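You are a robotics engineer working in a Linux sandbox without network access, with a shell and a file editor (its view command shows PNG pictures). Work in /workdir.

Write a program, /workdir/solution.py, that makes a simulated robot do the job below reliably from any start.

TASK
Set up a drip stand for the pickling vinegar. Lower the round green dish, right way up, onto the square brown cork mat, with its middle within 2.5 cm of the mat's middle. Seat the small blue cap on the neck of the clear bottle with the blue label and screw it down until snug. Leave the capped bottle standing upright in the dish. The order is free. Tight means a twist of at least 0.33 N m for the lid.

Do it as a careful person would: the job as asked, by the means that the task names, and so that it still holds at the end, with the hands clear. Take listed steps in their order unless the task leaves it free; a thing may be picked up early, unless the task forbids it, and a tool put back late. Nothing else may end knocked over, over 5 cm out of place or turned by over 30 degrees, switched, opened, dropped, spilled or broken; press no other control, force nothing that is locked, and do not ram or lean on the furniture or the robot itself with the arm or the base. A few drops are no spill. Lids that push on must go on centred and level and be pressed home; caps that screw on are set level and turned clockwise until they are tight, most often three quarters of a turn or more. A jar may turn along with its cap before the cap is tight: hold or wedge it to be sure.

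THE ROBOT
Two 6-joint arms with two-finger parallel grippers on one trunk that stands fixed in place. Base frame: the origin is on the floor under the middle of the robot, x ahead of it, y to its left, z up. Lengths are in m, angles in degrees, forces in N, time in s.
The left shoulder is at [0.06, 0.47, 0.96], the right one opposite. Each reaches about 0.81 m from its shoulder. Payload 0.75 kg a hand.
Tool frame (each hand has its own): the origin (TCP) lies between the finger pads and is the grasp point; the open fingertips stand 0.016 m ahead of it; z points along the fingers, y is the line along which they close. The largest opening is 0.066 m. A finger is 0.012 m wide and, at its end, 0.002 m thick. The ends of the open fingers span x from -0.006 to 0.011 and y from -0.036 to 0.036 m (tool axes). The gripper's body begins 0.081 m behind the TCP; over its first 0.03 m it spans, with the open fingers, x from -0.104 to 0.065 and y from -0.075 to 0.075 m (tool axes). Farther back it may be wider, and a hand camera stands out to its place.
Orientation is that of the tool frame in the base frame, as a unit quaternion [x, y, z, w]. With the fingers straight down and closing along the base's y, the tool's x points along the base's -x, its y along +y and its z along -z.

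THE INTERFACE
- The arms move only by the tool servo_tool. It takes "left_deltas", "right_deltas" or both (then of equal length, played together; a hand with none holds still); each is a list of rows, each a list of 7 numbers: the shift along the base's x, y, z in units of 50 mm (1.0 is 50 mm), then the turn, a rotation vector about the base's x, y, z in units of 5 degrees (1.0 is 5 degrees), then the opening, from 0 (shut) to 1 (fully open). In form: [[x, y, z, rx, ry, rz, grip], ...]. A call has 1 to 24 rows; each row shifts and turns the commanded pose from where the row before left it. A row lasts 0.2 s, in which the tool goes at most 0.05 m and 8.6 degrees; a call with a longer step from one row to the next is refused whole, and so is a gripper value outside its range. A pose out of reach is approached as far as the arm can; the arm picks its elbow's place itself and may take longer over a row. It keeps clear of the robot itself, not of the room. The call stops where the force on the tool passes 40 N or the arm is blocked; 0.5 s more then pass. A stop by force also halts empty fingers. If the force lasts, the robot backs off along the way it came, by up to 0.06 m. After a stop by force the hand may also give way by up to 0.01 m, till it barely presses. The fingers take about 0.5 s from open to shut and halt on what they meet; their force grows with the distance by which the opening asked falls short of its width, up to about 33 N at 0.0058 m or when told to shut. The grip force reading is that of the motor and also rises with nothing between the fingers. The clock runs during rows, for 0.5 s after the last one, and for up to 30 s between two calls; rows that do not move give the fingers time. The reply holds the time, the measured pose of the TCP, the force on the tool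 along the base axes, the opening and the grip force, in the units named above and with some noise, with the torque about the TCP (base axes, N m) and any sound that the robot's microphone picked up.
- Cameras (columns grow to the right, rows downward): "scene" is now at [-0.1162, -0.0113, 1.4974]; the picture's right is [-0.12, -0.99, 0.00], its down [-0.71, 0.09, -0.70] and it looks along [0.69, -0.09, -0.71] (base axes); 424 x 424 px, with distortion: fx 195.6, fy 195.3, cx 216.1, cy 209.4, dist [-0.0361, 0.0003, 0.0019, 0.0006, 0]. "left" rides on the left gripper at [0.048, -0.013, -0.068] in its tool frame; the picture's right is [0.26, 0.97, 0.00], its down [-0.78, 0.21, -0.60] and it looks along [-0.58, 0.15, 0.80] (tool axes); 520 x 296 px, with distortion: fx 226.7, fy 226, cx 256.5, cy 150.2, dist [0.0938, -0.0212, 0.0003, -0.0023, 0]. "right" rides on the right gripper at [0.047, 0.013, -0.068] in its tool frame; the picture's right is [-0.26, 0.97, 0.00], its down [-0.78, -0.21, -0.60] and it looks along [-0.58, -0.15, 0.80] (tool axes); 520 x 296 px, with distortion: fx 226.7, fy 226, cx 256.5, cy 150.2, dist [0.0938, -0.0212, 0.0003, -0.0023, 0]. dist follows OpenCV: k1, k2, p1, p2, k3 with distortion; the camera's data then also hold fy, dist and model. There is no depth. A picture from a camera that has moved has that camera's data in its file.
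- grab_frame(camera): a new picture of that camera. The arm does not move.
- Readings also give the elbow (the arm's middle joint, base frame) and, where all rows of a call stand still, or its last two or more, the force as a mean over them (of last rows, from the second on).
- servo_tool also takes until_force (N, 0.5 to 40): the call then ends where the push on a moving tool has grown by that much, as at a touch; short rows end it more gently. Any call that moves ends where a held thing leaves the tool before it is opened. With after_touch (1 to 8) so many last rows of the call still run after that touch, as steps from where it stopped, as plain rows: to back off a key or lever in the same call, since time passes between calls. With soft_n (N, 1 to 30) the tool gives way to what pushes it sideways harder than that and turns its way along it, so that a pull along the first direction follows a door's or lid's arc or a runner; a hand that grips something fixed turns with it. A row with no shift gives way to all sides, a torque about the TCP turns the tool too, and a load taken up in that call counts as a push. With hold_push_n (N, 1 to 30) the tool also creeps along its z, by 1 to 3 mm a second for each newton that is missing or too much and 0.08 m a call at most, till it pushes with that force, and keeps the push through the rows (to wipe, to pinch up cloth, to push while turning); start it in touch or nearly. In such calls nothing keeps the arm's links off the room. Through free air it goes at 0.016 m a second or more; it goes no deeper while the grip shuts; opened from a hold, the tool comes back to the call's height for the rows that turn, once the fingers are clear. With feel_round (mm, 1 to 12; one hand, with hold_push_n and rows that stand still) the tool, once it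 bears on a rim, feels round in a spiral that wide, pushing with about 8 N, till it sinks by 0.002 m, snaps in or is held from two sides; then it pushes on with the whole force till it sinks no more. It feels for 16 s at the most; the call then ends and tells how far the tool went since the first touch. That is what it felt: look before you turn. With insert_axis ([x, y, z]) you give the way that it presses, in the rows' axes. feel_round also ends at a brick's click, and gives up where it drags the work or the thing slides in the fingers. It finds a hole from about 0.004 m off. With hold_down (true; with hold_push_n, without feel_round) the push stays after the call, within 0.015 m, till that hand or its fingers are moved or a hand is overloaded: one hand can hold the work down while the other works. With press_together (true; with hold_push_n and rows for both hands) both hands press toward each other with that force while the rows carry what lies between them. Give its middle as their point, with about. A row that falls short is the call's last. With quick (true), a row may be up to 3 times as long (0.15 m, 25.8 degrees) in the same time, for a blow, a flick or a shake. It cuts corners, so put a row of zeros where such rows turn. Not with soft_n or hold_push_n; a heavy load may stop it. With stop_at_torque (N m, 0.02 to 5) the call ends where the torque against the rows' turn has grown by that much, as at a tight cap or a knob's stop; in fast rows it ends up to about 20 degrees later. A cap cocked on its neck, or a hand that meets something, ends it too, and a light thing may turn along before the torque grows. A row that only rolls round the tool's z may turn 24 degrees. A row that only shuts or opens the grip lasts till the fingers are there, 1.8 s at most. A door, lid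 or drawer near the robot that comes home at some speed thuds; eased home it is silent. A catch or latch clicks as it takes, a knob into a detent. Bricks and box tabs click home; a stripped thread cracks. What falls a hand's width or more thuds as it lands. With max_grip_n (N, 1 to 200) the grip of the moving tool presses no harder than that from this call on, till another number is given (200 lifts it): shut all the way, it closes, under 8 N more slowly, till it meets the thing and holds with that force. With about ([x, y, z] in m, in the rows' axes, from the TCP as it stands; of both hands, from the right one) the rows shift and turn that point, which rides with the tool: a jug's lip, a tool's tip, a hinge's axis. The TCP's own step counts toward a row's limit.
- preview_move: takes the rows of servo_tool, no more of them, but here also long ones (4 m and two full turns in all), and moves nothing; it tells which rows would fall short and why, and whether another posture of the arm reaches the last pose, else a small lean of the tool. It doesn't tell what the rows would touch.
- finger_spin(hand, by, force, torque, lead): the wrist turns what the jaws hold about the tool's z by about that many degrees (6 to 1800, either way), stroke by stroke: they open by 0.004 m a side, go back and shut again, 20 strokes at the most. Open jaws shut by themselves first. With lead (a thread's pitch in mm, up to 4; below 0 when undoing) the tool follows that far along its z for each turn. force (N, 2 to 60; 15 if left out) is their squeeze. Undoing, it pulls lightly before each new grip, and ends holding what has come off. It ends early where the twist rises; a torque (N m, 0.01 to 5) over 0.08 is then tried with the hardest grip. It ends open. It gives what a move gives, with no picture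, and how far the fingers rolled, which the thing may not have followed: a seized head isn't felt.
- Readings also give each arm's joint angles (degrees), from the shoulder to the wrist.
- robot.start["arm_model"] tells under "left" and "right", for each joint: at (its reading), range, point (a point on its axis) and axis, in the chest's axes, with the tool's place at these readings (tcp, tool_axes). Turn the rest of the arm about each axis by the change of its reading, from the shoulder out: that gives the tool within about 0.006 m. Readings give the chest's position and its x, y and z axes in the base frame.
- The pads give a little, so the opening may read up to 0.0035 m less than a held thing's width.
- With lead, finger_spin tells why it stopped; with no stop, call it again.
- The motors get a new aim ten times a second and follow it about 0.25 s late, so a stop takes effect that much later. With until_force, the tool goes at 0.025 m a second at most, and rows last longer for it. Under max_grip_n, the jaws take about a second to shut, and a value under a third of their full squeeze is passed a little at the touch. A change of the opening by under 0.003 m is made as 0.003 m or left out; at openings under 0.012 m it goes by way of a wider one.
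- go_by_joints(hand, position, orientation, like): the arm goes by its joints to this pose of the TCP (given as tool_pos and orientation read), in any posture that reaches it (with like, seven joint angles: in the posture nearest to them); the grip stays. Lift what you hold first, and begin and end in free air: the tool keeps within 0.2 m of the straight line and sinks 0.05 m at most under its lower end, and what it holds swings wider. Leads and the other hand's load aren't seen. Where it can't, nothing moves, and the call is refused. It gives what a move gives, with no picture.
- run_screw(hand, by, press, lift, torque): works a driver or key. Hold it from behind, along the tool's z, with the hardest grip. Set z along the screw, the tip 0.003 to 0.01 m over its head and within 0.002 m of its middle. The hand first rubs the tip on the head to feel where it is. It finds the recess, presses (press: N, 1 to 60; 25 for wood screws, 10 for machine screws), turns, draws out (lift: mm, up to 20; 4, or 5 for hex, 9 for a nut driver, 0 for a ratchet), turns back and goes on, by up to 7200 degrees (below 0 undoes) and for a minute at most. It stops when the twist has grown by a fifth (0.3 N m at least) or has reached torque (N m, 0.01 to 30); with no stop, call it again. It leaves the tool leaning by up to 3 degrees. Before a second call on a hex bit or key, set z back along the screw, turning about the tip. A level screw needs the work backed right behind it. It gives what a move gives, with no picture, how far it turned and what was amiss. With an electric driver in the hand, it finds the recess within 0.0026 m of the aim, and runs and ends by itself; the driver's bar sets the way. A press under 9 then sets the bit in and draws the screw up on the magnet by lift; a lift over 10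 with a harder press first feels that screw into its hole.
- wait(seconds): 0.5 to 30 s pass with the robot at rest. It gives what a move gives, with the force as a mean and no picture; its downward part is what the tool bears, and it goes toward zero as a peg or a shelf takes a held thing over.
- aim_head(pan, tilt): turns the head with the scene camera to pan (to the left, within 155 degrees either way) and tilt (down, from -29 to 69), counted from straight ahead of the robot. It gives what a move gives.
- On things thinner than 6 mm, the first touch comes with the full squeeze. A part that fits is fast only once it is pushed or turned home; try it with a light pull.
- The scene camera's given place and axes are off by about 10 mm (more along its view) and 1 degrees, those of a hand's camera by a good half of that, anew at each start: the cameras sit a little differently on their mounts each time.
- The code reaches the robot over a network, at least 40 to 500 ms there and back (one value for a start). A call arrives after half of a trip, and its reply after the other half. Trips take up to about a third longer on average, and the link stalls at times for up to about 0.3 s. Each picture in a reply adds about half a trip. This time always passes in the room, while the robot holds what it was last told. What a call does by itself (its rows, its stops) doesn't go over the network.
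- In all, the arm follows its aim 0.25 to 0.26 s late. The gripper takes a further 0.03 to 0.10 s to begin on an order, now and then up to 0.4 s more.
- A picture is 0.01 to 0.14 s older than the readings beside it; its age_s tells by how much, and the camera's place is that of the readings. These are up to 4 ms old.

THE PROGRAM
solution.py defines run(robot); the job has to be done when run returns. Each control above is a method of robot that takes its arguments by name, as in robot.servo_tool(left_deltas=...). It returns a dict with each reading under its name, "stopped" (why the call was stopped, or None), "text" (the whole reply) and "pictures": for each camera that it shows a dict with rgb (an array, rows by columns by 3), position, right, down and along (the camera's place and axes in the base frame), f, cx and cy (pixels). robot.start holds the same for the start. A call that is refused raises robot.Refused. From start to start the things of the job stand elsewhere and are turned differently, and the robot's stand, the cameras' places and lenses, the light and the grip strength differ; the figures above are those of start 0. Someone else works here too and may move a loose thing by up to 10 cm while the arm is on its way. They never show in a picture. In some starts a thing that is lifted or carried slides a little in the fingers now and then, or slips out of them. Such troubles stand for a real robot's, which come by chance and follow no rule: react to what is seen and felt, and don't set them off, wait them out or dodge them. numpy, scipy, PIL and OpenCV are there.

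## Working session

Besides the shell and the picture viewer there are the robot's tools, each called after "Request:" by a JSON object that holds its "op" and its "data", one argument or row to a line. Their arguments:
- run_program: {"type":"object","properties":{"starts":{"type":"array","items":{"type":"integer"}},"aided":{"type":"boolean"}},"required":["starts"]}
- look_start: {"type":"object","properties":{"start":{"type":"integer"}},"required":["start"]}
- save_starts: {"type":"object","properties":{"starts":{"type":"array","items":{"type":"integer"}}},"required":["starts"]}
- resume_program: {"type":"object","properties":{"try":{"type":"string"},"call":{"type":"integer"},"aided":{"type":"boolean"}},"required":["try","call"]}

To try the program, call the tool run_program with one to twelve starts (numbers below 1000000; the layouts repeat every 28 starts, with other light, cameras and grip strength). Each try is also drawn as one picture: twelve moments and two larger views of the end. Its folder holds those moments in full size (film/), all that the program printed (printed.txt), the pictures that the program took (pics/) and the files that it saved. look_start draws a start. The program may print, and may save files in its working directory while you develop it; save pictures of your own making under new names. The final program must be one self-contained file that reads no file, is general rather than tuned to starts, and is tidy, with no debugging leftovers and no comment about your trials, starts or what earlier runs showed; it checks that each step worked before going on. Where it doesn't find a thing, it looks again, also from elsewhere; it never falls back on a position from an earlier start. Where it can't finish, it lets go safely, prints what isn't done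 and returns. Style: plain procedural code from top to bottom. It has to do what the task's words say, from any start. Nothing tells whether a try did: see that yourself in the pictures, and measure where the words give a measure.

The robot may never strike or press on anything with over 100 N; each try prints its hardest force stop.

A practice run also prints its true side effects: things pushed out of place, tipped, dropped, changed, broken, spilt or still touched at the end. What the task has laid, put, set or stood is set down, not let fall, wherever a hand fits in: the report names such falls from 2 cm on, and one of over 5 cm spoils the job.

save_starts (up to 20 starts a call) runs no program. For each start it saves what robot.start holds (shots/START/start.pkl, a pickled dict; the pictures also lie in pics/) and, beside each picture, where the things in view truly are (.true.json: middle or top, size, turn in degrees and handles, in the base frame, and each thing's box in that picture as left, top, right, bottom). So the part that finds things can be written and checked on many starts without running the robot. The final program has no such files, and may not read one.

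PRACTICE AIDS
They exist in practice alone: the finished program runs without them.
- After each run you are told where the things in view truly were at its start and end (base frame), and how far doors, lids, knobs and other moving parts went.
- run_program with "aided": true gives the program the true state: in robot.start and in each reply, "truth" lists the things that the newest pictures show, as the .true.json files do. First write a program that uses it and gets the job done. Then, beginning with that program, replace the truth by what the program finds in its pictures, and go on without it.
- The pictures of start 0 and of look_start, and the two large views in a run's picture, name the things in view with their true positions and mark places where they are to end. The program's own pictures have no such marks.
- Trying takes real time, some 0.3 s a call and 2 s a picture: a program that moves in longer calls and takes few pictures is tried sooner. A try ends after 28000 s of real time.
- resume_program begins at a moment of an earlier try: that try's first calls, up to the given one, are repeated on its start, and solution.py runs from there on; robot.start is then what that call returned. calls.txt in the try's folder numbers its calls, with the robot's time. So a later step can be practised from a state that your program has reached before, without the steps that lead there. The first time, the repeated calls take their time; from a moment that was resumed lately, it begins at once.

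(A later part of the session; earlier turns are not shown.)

```bash
cd /workdir && ls && cat build.sh && cat src/a_head.py src/b_kin.py src/c_motion.py
```

```text
__pycache__
ba.py
build.sh
dev.py
exp1.py
exp2.py
exp3.py
exp4.py
exp5.py
kin.py
lag.pkl
lagdata.py
mkresume.py
mont.py
off.py
old_c_motion.py
pics
plot.py
runs
sheet.py
shots
show.py
solution.py
src
start0
t1.py
t10.py
t11.py
t12.py
t13.py
t14.py
t15.py
t2.py
t3.py
t4.py
t5.py
t6.py
t7.py
t8.py
t9.py
#!/bin/bash
# build.sh [exp file]: dev build; build.sh final: the deliverable
cd /workdir
if [ "$1" = final ]; then cat src/[a-x]_*.py > solution.py; 
elif [ -n "$1" ]; then cat src/[a-w]_*.py $1 src/z_dbg.py > solution.py
else cat src/[a-x]_*.py src/z_dbg.py > solution.py; fi
python3 -m py_compile solution.py && echo built
"""Drip stand: screw the cap on the bottle, put the dish on the mat, stand the bottle in the dish.

Lengths are in metres and angles in degrees. Poses are true poses in the base frame:
the arms' readings are corrected by a calibration made on the counter's grain.
"""
import cv2
import numpy as np
from scipy.spatial.transform import Rotation

# The counter and the things of the job.
TOP = 0.91
MAT_SIDE, MAT_THICK = 0.19, 0.006
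DISH_RADIUS, DISH_FOOT, DISH_HEIGHT, DISH_FLOOR = 0.058, 0.042, 0.041, 0.004
CAP_RADIUS, CAP_HEIGHT = 0.016, 0.018
BOTTLE_RADIUS, BOTTLE_HEIGHT = 0.033, 0.233
RING_RADIUS, RING_HEIGHT = 0.016, 0.2155

# The robot.
HANDS = ("left", "right")
SHOULDER = {"left": np.array([0.06, 0.47, 0.96]), "right": np.array([0.06, -0.47, 0.96])}
CAMERA_ON_HAND = {"left": np.array([0.0475, -0.0126, -0.068]), "right": np.array([0.0475, 0.0126, -0.068])}
JOINTS = [0, 1, 3, 4, 5, 6]
OPENING = 0.066
UP = np.array([0.0, 0.0, 1.0])

# What the program knows as it goes.
state = {}


class GiveUp(Exception):
    """A step cannot be finished."""


# ---------------------------------------------------------------- geometry and kinematics

def turn(vector):
    """Rotation matrix of a rotation vector in radians."""
    return cv2.Rodrigues(np.asarray(vector, float))[0]


def turn_vector(matrix):
    return Rotation.from_matrix(matrix).as_rotvec()


def skew(v):
    return np.cross(np.eye(3), np.asarray(v)[..., None, :])


def at(xy, z):
    return np.array([xy[0], xy[1], z])


def gap(a, b):
    """Distance of two places, seen from above."""
    return np.linalg.norm(np.asarray(a)[..., :2] - np.asarray(b)[..., :2], axis=-1)


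def heading(hand, place):
    """Level unit vector from the hand's shoulder toward a place."""
    return at(place[:2] - SHOULDER[hand][:2], 0.0) / gap(place, SHOULDER[hand])


def facing(hand, place, pitch, roll=0.0):
    """Tool axes in the arm's own plane: pitch 0 points down, 90 away from the shoulder."""
    way = heading(hand, place)
    yaw = np.degrees(np.arctan2(way[1], way[0]))
    return Rotation.from_euler("ZYZ", [yaw, 180.0 - pitch, roll], degrees=True).as_matrix()


def forward(hand, joints):
    """Tool place, tool axes and the 6 x 6 Jacobian at these joint angles (radians)."""
    model = state["model"][hand]
    rotation, shift = np.eye(3), at([0.0, 0.0], SHOULDER[hand][2])
    points, axes = [], []
    for j, angle in zip(JOINTS, joints):
        axis = rotation @ model["axis"][j]
        axis /= np.linalg.norm(axis)
        point = rotation @ model["point"][j] + shift
        step = turn(axis * (angle - np.radians(model["at"][j])))
        rotation, shift = step @ rotation, step @ (shift - point) + point
        points.append(point)
        axes.append(axis)
    place = rotation @ model["tcp"] + shift
    tool = rotation @ Rotation.from_matrix(np.transpose(model["tool_axes"])).as_matrix()
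    return place, tool, np.vstack([np.cross(axes, place - np.array(points)).T, np.transpose(axes)])


def inverse(hand, place, tool):
    """Joint angles for a pose, elbow up and forearm unrolled; None where it is out of reach."""
    wrist = place - 0.2 * tool[:, 2] - SHOULDER[hand]
    span = np.linalg.norm(wrist)
    if not 0.15 < span < 0.601:
        return None
    rise, bend = np.arcsin(wrist[2] / span), np.arccos(span / 0.606)
    waist = np.arctan2(wrist[1], wrist[0]) * np.sign(state["model"][hand]["axis"][0][2])
    tilt = rise - bend - np.arctan2(tool[2, 2], tool[:2, 2] @ wrist[:2] / np.linalg.norm(wrist[:2]))
    joints = np.array([waist, 1.37 - rise - bend, 2 * bend + 0.2, 0.0, tilt, 0.0])
    for _ in range(60):
        p, axes, jacobian = forward(hand, joints)
        miss = np.r_[place - p, turn_vector(tool @ axes.T)]
        if np.linalg.norm(miss) < 1e-5:
            limits = np.radians(state["model"][hand]["range"])[JOINTS]
            inside = np.all((joints > limits[:, 0]) & (joints < limits[:, 1]))
            return joints if inside else None
        step = np.linalg.solve(jacobian.T @ jacobian + 1e-5 * np.eye(6), jacobian.T @ miss)
        joints = joints + step * min(1.0, 0.4 / np.abs(step).max())
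    return None


def read_pose(hand):
    reply = state["reply"]
    return np.array(reply[hand + "_tool_pos"]), Rotation.from_quat(reply[hand + "_orientation"]).as_matrix()


def read_joints(hand):
    """The joints' readings, refined by the finer reading of the tool's pose."""
    joints = np.radians(state["reply"][hand + "_joint angles"])[JOINTS]
    (place, tool), (p, axes, jacobian) = read_pose(hand), forward(hand, joints)
    miss = np.r_[place - p, turn_vector(tool @ axes.T)]
    return joints + np.linalg.solve(jacobian.T @ jacobian + 1e-4 * np.eye(6), jacobian.T @ miss)


def corrected(hand, joints, place, axes):
    """Where a pose that rides on the hand truly is, given the joints' offsets."""
    p0, r0, _ = forward(hand, joints)
    p1, r1, _ = forward(hand, joints + state["offsets"][hand])
    return p1 + r1 @ r0.T @ (place - p0), r1 @ r0.T @ axes


def tool_pose(hand):
    return corrected(hand, read_joints(hand), *read_pose(hand))


# ---------------------------------------------------------------- moving

def call(control, **arguments):
    reply = getattr(state["robot"], control)(**arguments)
    if "left_tool_pos" in reply:
        state["reply"] = reply
    return reply


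def posture(hand, place, tool):
    """The joint readings at which the hand truly is at this pose."""
    joints = inverse(hand, place, tool)
    if joints is None:
        raise GiveUp(f"the {hand} hand cannot reach {np.round(place, 3)}")
    return joints - state["offsets"][hand]


def dead_band(joints):
    """How far each joint's command has to lead before its friction lets it follow."""
    return np.radians([0.1, np.clip(0.7 + 0.5 * joints[1], 0.4, 0.95), 0.25, 0.0, 0.15, 0.0])


def straight(hand, place, tool, step=0.03):
    """Postures on the straight way from where the hand is to a pose."""
    start, axes = tool_pose(hand)
    twist = turn_vector(tool @ axes.T)
    count = int(max(np.linalg.norm(place - start) / step, np.linalg.norm(twist) / 0.11)) + 1
    return [posture(hand, start + (place - start) * k / count, turn(twist * k / count) @ axes)
            for k in range(1, count + 1)]


def rows_along(hand, path):
    """Rows that take the hand through these postures, each joint led by its dead band."""
    joints = read_joints(hand)
    place, tool, _ = forward(hand, joints + state["lead"][hand])
    rows = []
    for goal in path:
        state["lead"][hand] = np.sign(goal - joints) * dead_band(goal) * (np.abs(goal - joints) > 4e-4)
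        next_place, next_tool, _ = forward(hand, goal + state["lead"][hand])
        row = np.r_[(next_place - place) / 0.05, np.degrees(turn_vector(next_tool @ tool.T)) / 5.0]
        count = int(max(np.linalg.norm(row[:3]) / 0.95, np.linalg.norm(row[3:]) / 1.65)) + 1
        rows += [row / count] * count
        joints, place, tool = goal, next_place, next_tool
    return rows


def send(rows, rest=0, **options):
    """Play each hand's rows and then some still ones; true if no row was cut short."""
    count = max(map(len, rows.values())) + rest
    deltas = {hand + "_deltas": [list(map(float, row)) + [state["grip"][hand]]
                                 for row in (r + [np.zeros(6)] * count)[:count]] for hand, r in rows.items()}
    for first in range(0, count, 24):
        reply = call("servo_tool", **{name: r[first:first + 24] for name, r in deltas.items()}, **options)
        if reply["stopped"] or "out of reach" in reply["text"]:
            state["lead"].update({hand: np.zeros(6) for hand in rows})
            return False
    return True


def follow(paths, rest=0, **options):
    return send({hand: rows_along(hand, path) for hand, path in paths.items()}, rest, **options)


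def swing(hand, place, tool):
    """Go by evenly turning joints, which takes the wrist smoothly through its straight posture."""
    goal = posture(hand, place, tool)
    for _ in range(3):
        start = read_joints(hand)
        count = int(np.degrees(np.abs(goal - start).max()) / 4.0) + 1
        if follow({hand: np.linspace(start, goal, count + 1)[1:]}):
            return
    raise GiveUp(f"the {hand} arm is stuck")


def glide(hand, place, tool, stride=0.03, step=0.015):
    """Go straight in short calls, each of which makes up for the lag of the one before."""
    path = straight(hand, place, tool, step)
    size = max(1, round(stride / step))
    for first in range(0, len(path), size):
        if not follow({hand: path[first:first + size]}):
            return False
    return True


def settle(hand, place, tool, within=0.0012, tries=8):
    """Correct the hand till it is at the pose, and ease the joints; returns how far off it is."""
    goal = posture(hand, place, tool)
    for attempt in range(tries + 1):
        here, axes = tool_pose(hand)
        if VERBOSE: note('settle', hand, attempt, np.round((place - here) * 1000, 1), np.round(np.degrees(turn_vector(tool @ axes.T)), 1), 'dq', np.round(np.degrees(goal - read_joints(hand)), 2), state['reply'][hand + '_ft_force'])
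        miss = np.linalg.norm(np.r_[place - here, 0.05 * turn_vector(tool @ axes.T)])
        if miss < within or attempt == tries:
            break
        follow({hand: [goal]})
    follow({hand: [read_joints(hand)]})
    if VERBOSE: note('eased', np.round((place - tool_pose(hand)[0]) * 1000, 1), state['reply'][hand + '_ft_force'])
    return np.linalg.norm(place - tool_pose(hand)[0])


def set_grip(hand, width, **options):
    state["grip"][hand] = float(np.clip(width / OPENING, 0.0, 1.0))
    send({hand: []}, rest=3, **options)
    return state["reply"][hand + "_gripper_width"]
```

```bash
cd /workdir && cat src/d_calib.py src/z_dbg.py
```

```text
# ---------------------------------------------------------------- cameras and their calibration

CELL = 0.002
GRID = np.stack(np.meshgrid(np.arange(0.18, 0.86, CELL), np.arange(-0.66, 0.72, CELL), [TOP],
                            indexing="ij"), -1)[:, :, 0]
CAMERAS = ("left", "right", "scene")


def modelled_pose(view):
    """The camera's place and axes: as given, with the joints' and the mount's offsets put in."""
    place, axes = view["given"]
    if view["camera"] in HANDS:
        place, axes = corrected(view["camera"], view["joints"], place, axes)
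    mount = state["mounts"][view["camera"]]
    return place + axes @ mount[:3], axes @ turn(mount[3:])


def as_view(camera, picture):
    axes = Rotation.from_matrix(np.column_stack([picture["right"], picture["down"], picture["along"]])).as_matrix()
    place, joints = np.array(picture["position"]), None
    if camera in HANDS:
        tool_place, tool = read_pose(camera)
        place, joints = tool_place + tool @ CAMERA_ON_HAND[camera], read_joints(camera)
    view = {"camera": camera, "rgb": np.ascontiguousarray(picture["rgb"]), "given": (place, axes), "joints": joints,
            "focal": np.array([picture["f"], picture.get("fy", picture["f"])]),
            "centre": np.array([picture["cx"], picture["cy"]]),
            "dist": np.array(picture.get("dist", np.zeros(5)), float)}
    view["place"], view["axes"] = modelled_pose(view)
    return view


def look(camera):
    return as_view(camera, call("grab_frame", camera=camera)["pictures"][camera])


def project(view, points):
    """Pixels (column, row) of points; far outside the picture for those it cannot show."""
    local = (points - view["place"]) @ view["axes"]
    depth = np.maximum(local[..., 2], 1e-6)
    x, y = local[..., 0] / depth, local[..., 1] / depth
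    unseen = x * x + y * y > 3.0
    x, y = np.where(unseen, 0.0, x), np.where(unseen, 0.0, y)
    k1, k2, p1, p2, k3 = view["dist"]
    r2 = x * x + y * y
    gain = 1 + r2 * (k1 + r2 * (k2 + r2 * k3))
    pixels = np.stack([x * gain + 2 * p1 * x * y + p2 * (r2 + 2 * x * x),
                       y * gain + 2 * p2 * x * y + p1 * (r2 + 2 * y * y)], -1)
    return np.where(unseen[..., None], -1e4, pixels * view["focal"] + view["centre"])


def sample(image, pixels, outside=0.0):
    """The image's values at an array of pixels of any shape."""
    flat = pixels.reshape(-1, 2).astype(np.float32)
    padded = np.zeros((len(flat) // 1024 + 1, 1024, 2), np.float32)
    padded.reshape(-1, 2)[:len(flat)] = flat
    values = cv2.remap(image, padded, None, cv2.INTER_LINEAR, borderValue=[outside] * 4)
    return values.reshape(-1, *image.shape[2:])[:len(flat)].reshape(pixels.shape[:-1] + image.shape[2:])


def blur(image, sigma):
    return cv2.GaussianBlur(image, (0, 0), sigma)


def grain_from_above(view):
    """The counter's grain redrawn from above with even contrast, and where it is usable."""
    red, green, blue = np.moveaxis(blur(view["rgb"].astype(np.float32), 2.0) + 1.0, -1, 0)
    stone = (red > 60) & (green > 0.6 * red) & (green < 1.08 * red) & (blue < 1.05 * red)
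    stone = cv2.erode(stone.astype(np.float32), np.ones((5, 5), np.uint8))
    pixels = project(view, GRID)
    footprint = ((GRID - view["place"]) ** 2).sum(-1) / (view["place"][2] - TOP) / view["focal"][0]
    usable = ((sample(stone, pixels) > 0.9) & (footprint < 0.011)).astype(np.float32)
    grey = sample(blur(np.log(view["rgb"].astype(np.float32).mean(2) + 10.0), 0.5), pixels) * usable
    grain = usable * (blur(grey, 1.0) / (blur(usable, 1.0) + 1e-4) - blur(grey, 3.5) / (blur(usable, 3.5) + 1e-4))
    return grain / np.sqrt(blur(grain * grain, 5.0) / (blur(usable, 5.0) + 1e-3) + 1e-5), usable


def match_grain(first, second, reach, half=12):
    """Rays of two views, each in its camera's axes, that meet the same spots of the counter."""
    (a, usable_a), (b, usable_b) = first["grain"], second["grain"]
    size = 2 * half + 1
    good = (cv2.blur(usable_a, (size, size)) > 0.9) & (cv2.blur(usable_b, (size, size)) > (0.9 if reach < 6 else 0.5))
    b = cv2.copyMakeBorder(b, reach, reach, reach, reach, cv2.BORDER_CONSTANT, value=0)
    found = []
    for i, j in np.argwhere(good[half:-half:half, half:-half:half]) * half:
        score = cv2.matchTemplate(b[i:i + size + 2 * reach, j:j + size + 2 * reach],
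                                  a[i:i + size, j:j + size], cv2.TM_CCORR) / size ** 2
        r, c = np.unravel_index(score.argmax(), score.shape)
        if score[r, c] > 0.3 and min(r, c) > 0 and max(r, c) < 2 * reach:
            dr, dc = [0.5 * (s[0] - s[2]) / (s[0] - 2 * s[1] + s[2] - 1e-9)
                      for s in (score[r - 1:r + 2, c], score[r, c - 1:c + 2])]
            found.append([i, j, i + r + dr - reach, j + c + dc - reach])
    if len(found) < 10:
        return None
    cells = np.array(found, float) + half
    _, agree = cv2.findHomography(cells[:, :2], cells[:, 2:], cv2.RANSAC, 1.5 if reach > 5 else 1.0)
    if agree is None or agree.sum() < min(16, max(10, 0.5 * len(cells))):
        return None
    rays = []
    for view, spots in ((first, cells[agree.ravel() > 0, :2]), (second, cells[agree.ravel() > 0, 2:])):
        local = (GRID[0, 0] + np.c_[spots * CELL, np.zeros(len(spots))] - view["place"]) @ view["axes"]
        rays.append(local / local[:, 2:])
    return rays


def transfer_error(first, second, rays_a, rays_b):
    """Pixel errors of matches carried over the counter, with their Jacobian in both poses."""
    way = rays_a @ first["axes"].T
    way *= ((TOP - first["place"][2]) / way[:, 2])[:, None]
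    slide = np.eye(3) - (way / way[:, 2:])[:, :, None] * UP
    back = first["place"] + way - second["place"]
    local = back @ second["axes"]
    rays = local / local[:, 2:]
    lens = (np.eye(3)[:2] - rays[:, :2, None] * UP) / local[:, 2, None, None] @ second["axes"].T
    jacobian = np.concatenate([lens @ slide, -lens @ slide @ skew(way), -lens, lens @ skew(back)], 2)
    return (rays - rays_b)[:, :2] * second["focal"][0], jacobian * second["focal"][0]


def adjust(views, matches):
    """Fit the views' poses, the joints' offsets and the cameras' mounts to the matches."""
    hand_spread = np.r_[np.radians([1.2, 0.4, 0.6, 3.0, 2.0, 3.0]), [0.005] * 3, np.radians([0.4] * 3)]
    spread = np.r_[hand_spread, hand_spread, [1e-6] * 6, [0.008] * 3, np.radians([0.8] * 3)]
    size = 36 + 6 * len(views)
    for sweep in range(7):
        known = np.concatenate([np.r_[state["offsets"][c], state["mounts"][c]] for c in CAMERAS])
        normal, slope = np.zeros((size, size)), np.zeros(size)
        normal[:36, :36], slope[:36] = np.diag(spread ** -2.0), known * spread ** -2.0
        for i, view in enumerate(views):
            camera = view["camera"]
            place, axes = modelled_pose(view)
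            jacobian = np.zeros((6, 18))
            if camera in HANDS:
                tool, _, arm = forward(camera, view["joints"] + state["offsets"][camera])
                jacobian[:, :6] = -np.vstack([arm[:3] - skew(place - tool) @ arm[3:], arm[3:]])
            jacobian[:3, 6:9] = jacobian[3:, 9:12] = -axes
            jacobian[:, 12:] = np.eye(6)
            miss = np.r_[view["place"] - place, turn_vector(view["axes"] @ axes.T)]
            weight = np.repeat([0.0005, np.radians(0.06)], 3) ** -2.0
            weight /= 1.0 + miss ** 2 @ weight / 30.0
            index = np.r_[12 * CAMERAS.index(camera) + np.arange(12), 36 + 6 * i + np.arange(6)]
            normal[np.ix_(index, index)] += jacobian.T * weight @ jacobian
            slope[index] += jacobian.T * weight @ miss
        for i, j, rays_i, rays_j in matches:
            miss, jacobian = transfer_error(views[i], views[j], rays_i, rays_j)
            error = np.linalg.norm(miss, axis=1) / 0.4
            weight = 0.4 ** -2.0 / (1.0 + (error / 3.0 if sweep < 3 else error ** 2 / 2.0))
            index = 36 + np.r_[6 * i + np.arange(6), 6 * j + np.arange(6)]
            normal[np.ix_(index, index)] += np.einsum("n,nka,nkb->ab", weight, jacobian, jacobian)
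            slope[index] += np.einsum("n,nka,nk->a", weight, jacobian, miss)
        change = -np.linalg.solve(normal, slope)
        for camera, values in zip(CAMERAS, (known + change[:36]).reshape(3, 12)):
            state["offsets"][camera], state["mounts"][camera] = values[:6], values[6:]
        for view, values in zip(views, change[36:].reshape(-1, 6)):
            view["place"], view["axes"] = view["place"] + values[:3], turn(values[3:]) @ view["axes"]


def fit_views(views):
    """Calibrate on these views; returns how many of each camera's views could be tied in."""
    for reach in (32, 10, 3, 3):
        for view in views:
            view["grain"] = grain_from_above(view)
        pairs = set()
        for i, view in enumerate(views):
            shared = [np.vdot(view["grain"][1], other["grain"][1]) * (other is not view) for other in views]
            for j in np.argsort(shared)[-5:]:
                pairs.add(tuple(sorted((i, j), key=lambda k: (views[k]["place"][2], k))))
        matches = [(i, j, *rays) for i, j in sorted(pairs)
                   if i != j and (rays := match_grain(views[i], views[j], reach))]
        adjust(views, matches)
    tied = {k for match in matches for k in match[:2]}
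    return {camera: sum(views[k]["camera"] == camera for k in tied) for camera in CAMERAS}


def calibrate():
    """Photograph the counter from several postures, high over the things, and fit the errors."""
    views = [as_view(camera, picture) for camera, picture in state["reply"]["pictures"].items()]
    for x, y, z, pitch, roll in ((0.41, 0.47, 1.10, 0, 70), (0.41, 0.47, 1.10, 0, -70), (0.40, 0.47, 1.11, 45, 0),
                                 (0.30, 0.40, 1.22, 15, 50), (0.44, 0.22, 1.23, 30, 30), (0.42, 0.22, 1.23, 20, -40),
                                 (0.33, 0.30, 1.21, 3, 0), (0.30, 0.47, 1.20, 0, 0)):
        goals = {}
        for hand, side in zip(HANDS, (1.0, -1.0)):
            place = np.array([x, side * y, z])
            goals[hand] = straight(hand, place, facing(hand, place, pitch, side * roll))
        follow(goals, rest=4)
        views += [look(hand) for hand in HANDS]
    views.append(look("scene"))
    tied = fit_views(views)
    if min(tied["left"], tied["right"]) < 5 or not tied["scene"]:
        raise GiveUp("the cameras could not be calibrated on the counter")


def begin(robot):
    state.clear()
    state.update(robot=robot, reply=robot.start, model=robot.start["arm_model"],
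                 grip={hand: 1.0 for hand in HANDS}, lead={hand: np.zeros(6) for hand in HANDS},
                 offsets={camera: np.zeros(6) for camera in CAMERAS},
                 mounts={camera: np.zeros(6) for camera in CAMERAS})




# ---- development wrapper
import pickle, traceback
LOG = []
class Spy:
    def __init__(self, robot):
        self.robot = robot; self.start = robot.start; self.Refused = robot.Refused
        LOG.append(('start', {}, robot.start))
    def __getattr__(self, name):
        def f(**kw):
            r = getattr(self.robot, name)(**kw); LOG.append((name, kw, r)); return r
        return f
def odd(r):
    return [l for l in r['text'].split('\n') if not l.startswith(('left_', 'right_', 't:', 'chest', 'head', 'left joints', 'right joints'))]
_out = []
def note(*a):
    _out.append(f"[{len(LOG)-1}] " + ' '.join(str(np.round(x, 4)) if isinstance(x, (np.ndarray, float)) else str(x) for x in a))
def truth(name, fresh=True):
    r = call('grab_frame', camera='scene') if fresh else LOG[-1][2]
    for o in r.get('truth', []):
        if o['name'] == name and 'centre' in o and not (name == 'lid' and max(o.get('size', [0])) > 0.05):
            return o
_run = run
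def run(robot):
    np.set_printoptions(suppress=True, linewidth=200)
    try:
        _run(Spy(robot))
    except Exception:
        note(traceback.format_exc()); print(traceback.format_exc())
    finally:
        open('notes.txt', 'w').write('\n'.join(_out) + '\n')
        pickle.dump(LOG, open('log.pkl', 'wb'))
        pickle.dump({k: v for k, v in state.items() if k != 'robot'}, open('state.pkl', 'wb'))
VERBOSE = False
```

```bash
cd /workdir && cat exp4.py exp5.py off.py mkresume.py t12.py t10.py
```

```text
def show(name):
    o = truth(name); note(name, o['centre'], 'tilt', o['tilt'], 'yaw', o['yaw'], o['foot_top_z']); return np.array(o['centre'])
def neck_pose(hand, b, h=0.200):
    R = facing(hand, b, 100); return at(b, TOP + h) - R @ [0.003, 0, 0.005], R
def run(robot):
    begin(robot); calibrate()
    b = show('condiment bottle'); c = show('lid')
    G, R = neck_pose('left', b); pre = G - heading('left', b) * 0.06
    swing('left', at(pre, 1.25), facing('left', b, 60)); swing('left', at(pre, 1.20), R)
    glide('left', pre, R); look('left'); glide('left', G, R); settle('left', G, R)
    note('grip', set_grip('left', 0.0)); 
    glide('left', G + UP * 0.015, R); settle('left', G + UP * 0.015, R, 0.004, 3); show('condiment bottle')
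    W = np.array([0.30, 0.15, 0]); G, R = neck_pose('left', W)
    glide('left', G + UP * 0.015, R); show('condiment bottle'); glide('left', G, R, 0.008, 0.004); settle('left', G, R, 0.002, 2); show('condiment bottle')
    set_grip('left', 0.066); b = show('condiment bottle')
    glide('left', G + UP * 0.08, R, 0.08)
    swing('left', at(G - heading('left', W) * 0.06, 1.28), facing('left', W, 45))
    R = facing('left', c, 0); C = at(c, TOP + 0.021)
    swing('left', at(C, 1.2), R); glide('left', C + UP * 0.05, R, 0.1, 0.03); settle('left', C + UP * 0.04, R); look('left')
    set_grip('left', 0.05); glide('left', C, R, 0.02, 0.01); settle('left', C, R); look('left')
    note('grip', set_grip('left', 0.0)); look('left'); show('lid'); note('tcp', tool_pose('left')[0])
    glide('left', at(C, 1.19), R, 0.15, 0.03); look('left'); c = show('lid'); p, S = tool_pose('left'); note('cap in hand', (c - p) @ S * 1000)
    R = facing('right', b, 105); G = at(b, TOP + 0.178) - R @ [0.003, 0, 0.0]
    pre = G - heading('right', b) * 0.07; mid = at(pre - heading('right', b) * 0.08, 1.2)
    swing('right', mid, facing('right', mid, 30)); swing('right', pre + UP * 0.02, R); settle('right', pre, R, 0.003); look('right')
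    glide('right', G, R); settle('right', G, R); note('grip', set_grip('right', 0.0)); b = show('condiment bottle'); look('right'); note('right', tool_pose('right')[0] - G)
    R = facing('left', b, 0, 165); N = at(b, TOP + BOTTLE_HEIGHT + 0.021)
    swing('left', at(tool_pose('left')[0], 1.2), facing('left', c, 0, 165))
    glide('left', N + UP * 0.025, R, 0.1, 0.02); settle('left', N + UP * 0.02, R); look('left'); settle('left', N + UP * 0.008, R); look('left'); look('right'); show('lid'); show('condiment bottle'); note('tcp', tool_pose('left')[0]); call('wait', seconds=0.5)
import base64,pickle
def resume(robot):
    state.update(pickle.loads(base64.b64decode(b'gASV+wkAAAAAAAB9lCiMBW1vZGVslH2UKIwEbGVmdJR9lCiMAmF0lF2UKEc/vCj1wo9cKUfAM1HrhR64UkcAAAAAAAAAAEdAVrKPXCj1w0e/uZmZmZmZmkdAWzZmZmZmZkc/weuFHrhR7GWMBXJhbmdllF2UKF2UKEfAZeAAAAAAAEdAZeAAAAAAAGVdlChHwFoAAAAAAABHQFGAAAAAAABlXZQoRwAAAAAAAAAARwAAAAAAAAAAZV2UKEdAAAAAAAAAAEdAZkAAAAAAAGVdlChHwGXgAAAAAABHQGXgAAAAAABlXZQoR8BaQAAAAAAAR0BfgAAAAAAAZV2UKEfAZeAAAAAAAEdAZeAAAAAAAGVljAVwb2ludJRdlChdlChHP664UeuFHrhHP94UeuFHrhRHv6igkC3gDRtlXZQoRz+uuFHrhR64Rz/eFHrhR64URwAAAAAAAAAAZV2UKEc/rrhR64UeuEc/3hR64UeuFEcAAAAAAAAAAGVdlChHP5FOO801qFhHP94WHk92X9lHP9NhE0BOpKllXZQoRz/Kcd5prULERz/eD5CWu5jIRz/Xcxj8UEgXZV2UKEc/00ojOcDr7kc/3gxJul41P0c/2Xwb2lEZzmVdlChHP9NATqSowVVHP94PkJa7mMhHP9LHEMspXp5lZYwEYXhpc5RdlChdlChHAAAAAAAAAABHAAAAAAAAAABHv/AAAAAAAABlXZQoRz9fIS13MY/FRz/wAAAAAAAARwAAAAAAAAAAZV2UKEcAAAAAAAAAAEcAAAAAAAAAAEcAAAAAAAAAAGVdlChHP18hLXcxj8VHP/AAAAAAAABHAAAAAAAAAABlXZQoR7/uV6eGwiaBRz9dfb9If8uSR7/UVtXPqs2fZV2UKEc/VvAGjbi6x0c/8AAAAAAAAEc/W9pRGc4HX2VdlChHP3bwBo24usdHv1vaURnOB19HP/AAAAAAAABlZYwGc2xpZGVzlF2UKImJiYmJiYlljAN0Y3CUXZQoRz/TOB19v0iARz/eEtdzGPxQRz/JZSvTw2ETZYwJdG9vbF9heGVzlF2UKF2UKEe/8AAAAAAAAEe/XyEtdzGPxUc/c6kqMFUyYWVdlChHv18hLXcxj8VHP/AAAAAAAABHP1vaURnOB19lXZQoR79zqSowVTJhRz9b2lEZzgdfR7/wAAAAAAAAZWV1jAVyaWdodJR9lChoBV2UKEe/lHrhR64Ue0fAMzXCj1wo9kcAAAAAAAAAAEdAVrHrhR64Uke/tHrhR64Ue0dAWzrhR64Ue0e/xHrhR64Ue2VoB12UKF2UKEfAZeAAAAAAAEdAZeAAAAAAAGVdlChHwFoAAAAAAABHQFGAAAAAAABlXZQoRwAAAAAAAAAARwAAAAAAAAAAZV2UKEdAAAAAAAAAAEdAZkAAAAAAAGVdlChHwGXgAAAAAABHQGXgAAAAAABlXZQoR8BaQAAAAAAAR0BfgAAAAAAAZV2UKEfAZeAAAAAAAEdAZeAAAAAAAGVlaBBdlChdlChHP664UeuFHrhHv94UeuFHrhRHv6iTdLxqfvplXZQoRz+uuFHrhR64R7/eFHrhR64URwAAAAAAAAAAZV2UKEc/rrhR64UeuEe/3hR64UeuFEcAAAAAAAAAAGVdlChHP5HrhR64UexHv94UeuFHrhRHP9Nitq59Vm1lXZQoRz/KiM5wOvt/R7/eFHrhR64URz/Xbi6xxDL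KZV2UKEc/01c+qzZ6EEe/3hYeT3Zf2Uc/2XPqs2eg+WVdlChHP9NIf8uSOipHv94Xwb2lEZ1HP9LAgxJul41lZWgZXZQoXZQoRwAAAAAAAAAARwAAAAAAAAAARz/wAAAAAAAAZV2UKEc/M6kqMFUyYUc/8AAAAAAAAEcAAAAAAAAAAGVdlChHAAAAAAAAAABHAAAAAAAAAABHAAAAAAAAAABlXZQoRz8zqSowVTJhRz/wAAAAAAAARwAAAAAAAAAAZV2UKEc/7lyR0U47zUe/Kjbi6xxDLUc/1DlYEGJN02VdlChHP0bwBo24usdHP/AAAAAAAABHv1VMmF8G9pRlXZQoR7+BnOB19v0iR79VTJhfBvaUR7/wAAAAAAAAZWVoIl2UKImJiYmJiYllaCRdlChHP9M7ZFocrAhHv94ZZSvTw2FHP8lYEGJN0vJlaCZdlChdlChHv/AAAAAAAABHv1VMmF8G9pRHP3/y5I6Kcd5lXZQoR79VTJhfBvaURz/wAAAAAAAAR79VTJhfBvaUZV2UKEe/f/Lkjopx3ke/VUyYXwb2lEe/8AAAAAAAAGVldXWMBGdyaXCUfZQojARsZWZ0lEcAAAAAAAAAAIwFcmlnaHSURwAAAAAAAAAAdYwEbGVhZJR9lChoTowWbnVtcHkuX2NvcmUubXVsdGlhcnJheZSMDF9yZWNvbnN0cnVjdJSTlIwFbnVtcHmUjAduZGFycmF5lJOUSwCFlEMBYpSHlFKUKEsBSwaFlGhVjAVkdHlwZZSTlIwCZjiUiYiHlFKUKEsDjAE8lE5OTkr/////Sv////9LAHSUYolDMAAAAAAAAAAAAAAAAAAAAAAAAAAAAAAAAAAAAAAAAAAAAAAAAAAAAAAAAAAAAAAAAJR0lGJoT2hUaFdLAIWUaFmHlFKUKEsBSwaFlGhhiUMwAAAAAAAAAAAAAAAAAAAAAAAAAAAAAAAAAAAAAAAAAAAAAAAAAAAAAAAAAAAAAAAAlHSUYnWMB29mZnNldHOUfZQoaE5oVGhXSwCFlGhZh5RSlChLAUsGhZRoYYlDMEVcA2XUGGw/XRg1KEs9Zj8IKIXTZ8VTP4EIQLZBOKG/K2OJmA+phD+IeVKv3+CbP5R0lGJoT2hUaFdLAIWUaFmHlFKUKEsBSwaFlGhhiUMw5mhJSxG8Yb+nL24zCgMpv0zPn059YW2/K9RZjSbdnD88EildcleFvwoEfiFSnY0/lHSUYowFc2NlbmWUaFRoV0sAhZRoWYeUUpQoSwFLBoWUaGGJQzAAAAAAAAAAAAAAAAAAAAAAAAAAAAAAAAAAAAAAAAAAAAAAAAAAAAAAAAAAAAAAAACUdJRidYwGbW91bnRzlH2UKGhOaFRoV0sAhZRoWYeUUpQoSwFLBoWUaGGJQzB3hyPZRjxsP4QlkNlFBFw/Nj1lz2nOiD+bNg0OZdxwP41x3xRy4E2/2wx3cqrTWb+UdJRiaE9oVGhXSwCFlGhZh5RSlChLAUsGhZRoYYlDMMoQiXXlM3U/iG05UfIXZL/E1qJpf1OFv7nMaUyuw2Y/OSXMmT90TT8D1ah1DDZBP5R0lGJoemhUaFdLAIWUaFmHlFKUKEsBSwaFlGhhiUMwuRG9y+B5er+SSh+10h5jP3kz6Q0Ck38/HLXaF7wGZD+mWTzNRG6Yvz3xLyzemWY/lHSUYnV1Lg=='))); state.update(robot=robot, reply=robot.start)
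    if 'left_tool_pos' not in robot.start: call('wait', seconds=0.5)

def show(name):
    o = truth(name)
    if o: note(name, o['centre'], 'tilt', o['tilt'], 'yaw', o['yaw'], o['foot_top_z']); return np.array(o['centre'])
def tell(r, hand='left'):
    p, R = tool_pose(hand); note(round(r['t'], 1), p, 'lean', np.round(np.degrees(R[:2, 2]), 1), 'q6', r[hand + '_joint angles'][6], r[hand + '_ft_force'], r[hand + '_moment'], r[hand + '_gripper_width'], r[hand + '_grasp_force'], 'STOP' if r['stopped'] else '', odd(r))

def twist(): return -float(np.array(state['reply']['left_moment']) @ read_pose('left')[1][:, 2])
def roll(by, step, **options):
    count = int(abs(by) / step) + 1
    row = np.r_[0, 0, 0, read_pose('left')[1][:, 2] * by / count / 5.0]
    return send({'left': [row] * count}, **options)
def both():
    r = call('grab_frame', camera='scene'); c = truth('lid', False); b = truth('condiment bottle', False)
    note('   lid', c['centre'], c['tilt'], c['yaw'], 'bottle', b['centre'], b['tilt'], b['yaw'], 'right', tool_pose('right')[0], state['reply']['right_gripper_width'])
def spin(p, by, step, rest=2, **options):
    goal = posture('left', p, facing('left', p, 0)); now = read_joints('left'); goal[5] = now[5] - np.radians(by)
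    return follow({'left': np.linspace(now, goal, int(abs(by) / step) + 2)[1:]}, rest, **options)
def line():
    r = call('grab_frame', camera='scene'); c = truth('lid', False); b = truth('condiment bottle', False); p, R = tool_pose('left'); r = state['reply']
    note('q6', r['left_joint angles'][6], 'twist', round(twist(), 2), 'rel', (c['yaw'] - b['yaw']) % 360, 'byaw', b['yaw'], 'lid', c['centre'], c['tilt'], b['tilt'], 'tcp', p, np.round(np.degrees(R[:2, 2]), 1), r['right_gripper_width'], (r['stopped'] or '')[15:70])
def run(robot):
    resume(robot); p, R = tool_pose('left')
    R = facing('left', p, 0, 0); swing('left', p + UP * 0.005, R); settle('left', p, R)
    c = np.array(truth('lid')['centre']); b = np.array(truth('condiment bottle')['centre']); p = tool_pose('left')[0] + (b - c) * [1, 1, 0]
    settle('left', p - UP * 0.003, R); line()
    tell(call('servo_tool', left_deltas=[[0] * 7] * 6, hold_push_n=6, feel_round=4)); line(); state['lead']['left'] *= 0
    p = at(p, tool_pose('left')[0][2]); turned = 0
    for k in range(50):
        t = twist()
        if t > 0.6: break
        if state['reply']['left_joint angles'][6] < -140:
            set_grip('left', 0.05); spin(p, -150, 7); spin(p, -150, 7); spin(p, 0, 7); line(); set_grip('left', 0.0); line()
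        by = 30 if turned < 220 else 6 if t < 0.2 else 2; turned += by; p = p - UP * by / 360 * 0.003
        spin(p, by, 5)
        if turned > 140: line()
    note(odd(state['reply']))
    for k in range(12): spin(p, -2, 5); line()
import sys,time,pickle,glob,os
for f in sorted(glob.glob('src/[a-w]_*.py')): exec(compile(open(f).read(),f,'exec'))
np.set_printoptions(precision=4,suppress=True,linewidth=160)
VERBOSE=False
def note(*a): print(*a)
class Rb: pass
def load(d,calibrated=True):
    L=pickle.load(open(d+'/log.pkl','rb')); rb=Rb(); rb.start=L[0][2]; begin(rb); views=[]
    if calibrated and os.path.exists(d+'/state.pkl'):
        s=pickle.load(open(d+'/state.pkl','rb')); state['offsets']=s['offsets']; state['mounts']=s['mounts']
    for k,(n,kw,r) in enumerate(L):
        if 'left_tool_pos' in r: state['reply']=r
        for c,p in r['pictures'].items():
            v=as_view(c,p); v['call']=k; v['truth']=r.get('truth'); v['reply']=state['reply']; views.append(v)
    return L,views
def tr(v,name):
    for o in v['truth'] or []:
        if o['name']==name and 'centre' in o and not (name=='lid' and max(o['size'])>0.05): return o
def circ(c,r,n=48):
    a=np.linspace(0,2*np.pi,n); return np.array(c)+r*np.c_[np.cos(a),np.sin(a),0*a]
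def crop(v,centre,half,sc,lines=(),gamma=1.0):
    c=project(v,np.array(centre,float)); M=np.array([[sc,0,(half-c[0])*sc],[0,sc,(half-c[1])*sc]])
    im=cv2.warpAffine(v['rgb'][:,:,::-1],M,(int(2*half*sc),)*2,flags=cv2.INTER_CUBIC)
    im=(255*(im/255.)**gamma).astype(np.uint8)
    for P,col in lines:
        px=project(v,P)@M[:,:2].T+M[:,2]
        if abs(px).max()<1e4: cv2.polylines(im,[np.round(px*16).astype(np.int32)],False,col,1,cv2.LINE_AA,4)
    if v['camera']!='scene': im=im[::-1,::-1].copy()
    cv2.putText(im,f"{v.get('call','')} {v['camera']}",(3,14),0,0.5,(0,255,255),1)
    return im
def sheet(ims,cols,out='pics/a.png'):
    h=max(i.shape[0] for i in ims); w=max(i.shape[1] for i in ims)
    S=np.zeros((h*((len(ims)+cols-1)//cols),w*cols,3),np.uint8)
    for k,i in enumerate(ims): S[k//cols*h:k//cols*h+i.shape[0],k%cols*w:k%cols*w+i.shape[1]]=i
    cv2.imwrite(out,S)
import sys,pickle,base64
s=pickle.load(open(sys.argv[1]+'/state.pkl','rb')); k=int(sys.argv[2])
L=pickle.load(open(sys.argv[1]+'/log.pkl','rb'))
s={a:b for a,b in s.items() if a not in ('reply','data','views')}
for n,kw,r in L[:k+1]:
    for h in ('left','right'):
        if h+'_deltas' in kw and n=='servo_tool': s['grip'][h]=kw[h+'_deltas'][-1][6]
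s['lead']={h:v*0 for h,v in s['lead'].items()}
print("import base64,pickle\ndef resume(robot):\n    state.update(pickle.loads(base64.b64decode(%r))); state.update(robot=robot, reply=robot.start)\n    if 'left_tool_pos' not in robot.start: call('wait', seconds=0.5)\n"%base64.b64encode(pickle.dumps(s)))
print('''def show(name):
    o = truth(name)
    if o: note(name, o['centre'], 'tilt', o['tilt'], 'yaw', o['yaw'], o['foot_top_z']); return np.array(o['centre'])
def tell(r, hand='left'):
    p, R = tool_pose(hand); note(round(r['t'], 1), p, 'lean', np.round(np.degrees(R[:2, 2]), 1), 'q6', r[hand + '_joint angles'][6], r[hand + '_ft_force'], r[hand + '_moment'], r[hand + '_gripper_width'], r[hand + '_grasp_force'], 'STOP' if r['stopped'] else '', odd(r))
''')
from off import *
L,V=load(sys.argv[1]); ims=[]
for v in V:
    if v['call'] in map(int,sys.argv[2:]):
        im=cv2.resize(v['rgb'][:,:,::-1],None,fx=1.5,fy=1.5,interpolation=cv2.INTER_CUBIC)
        if v['camera']!='scene': im=im[::-1,::-1].copy()
        cv2.putText(im,f"{v['call']} {v['camera']}",(3,14),0,0.5,(0,255,255),1); ims.append(im)
sheet(ims,2)
from off import *
d=sys.argv[1]; L,V=load(d); h=sys.argv[2]; a,b=int(sys.argv[3]),int(sys.argv[4])
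for k in range(a,min(b,len(L))):
    n,kw,r=L[k]
    if 'left_tool_pos' not in r: continue
    state['reply']=r
    odd=[l for l in r['text'].split('\n') if not l.startswith(('left_', 'right_', 't:', 'chest', 'head', 'left joints', 'right joints'))]
    print(k,n,round(r['t'],1),np.round(tool_pose(h)[0],4),r[h+'_joint angles'],r[h+'_ft_force'],r[h+'_gripper_width'],r['stopped'],' '.join(odd)[:200])
```

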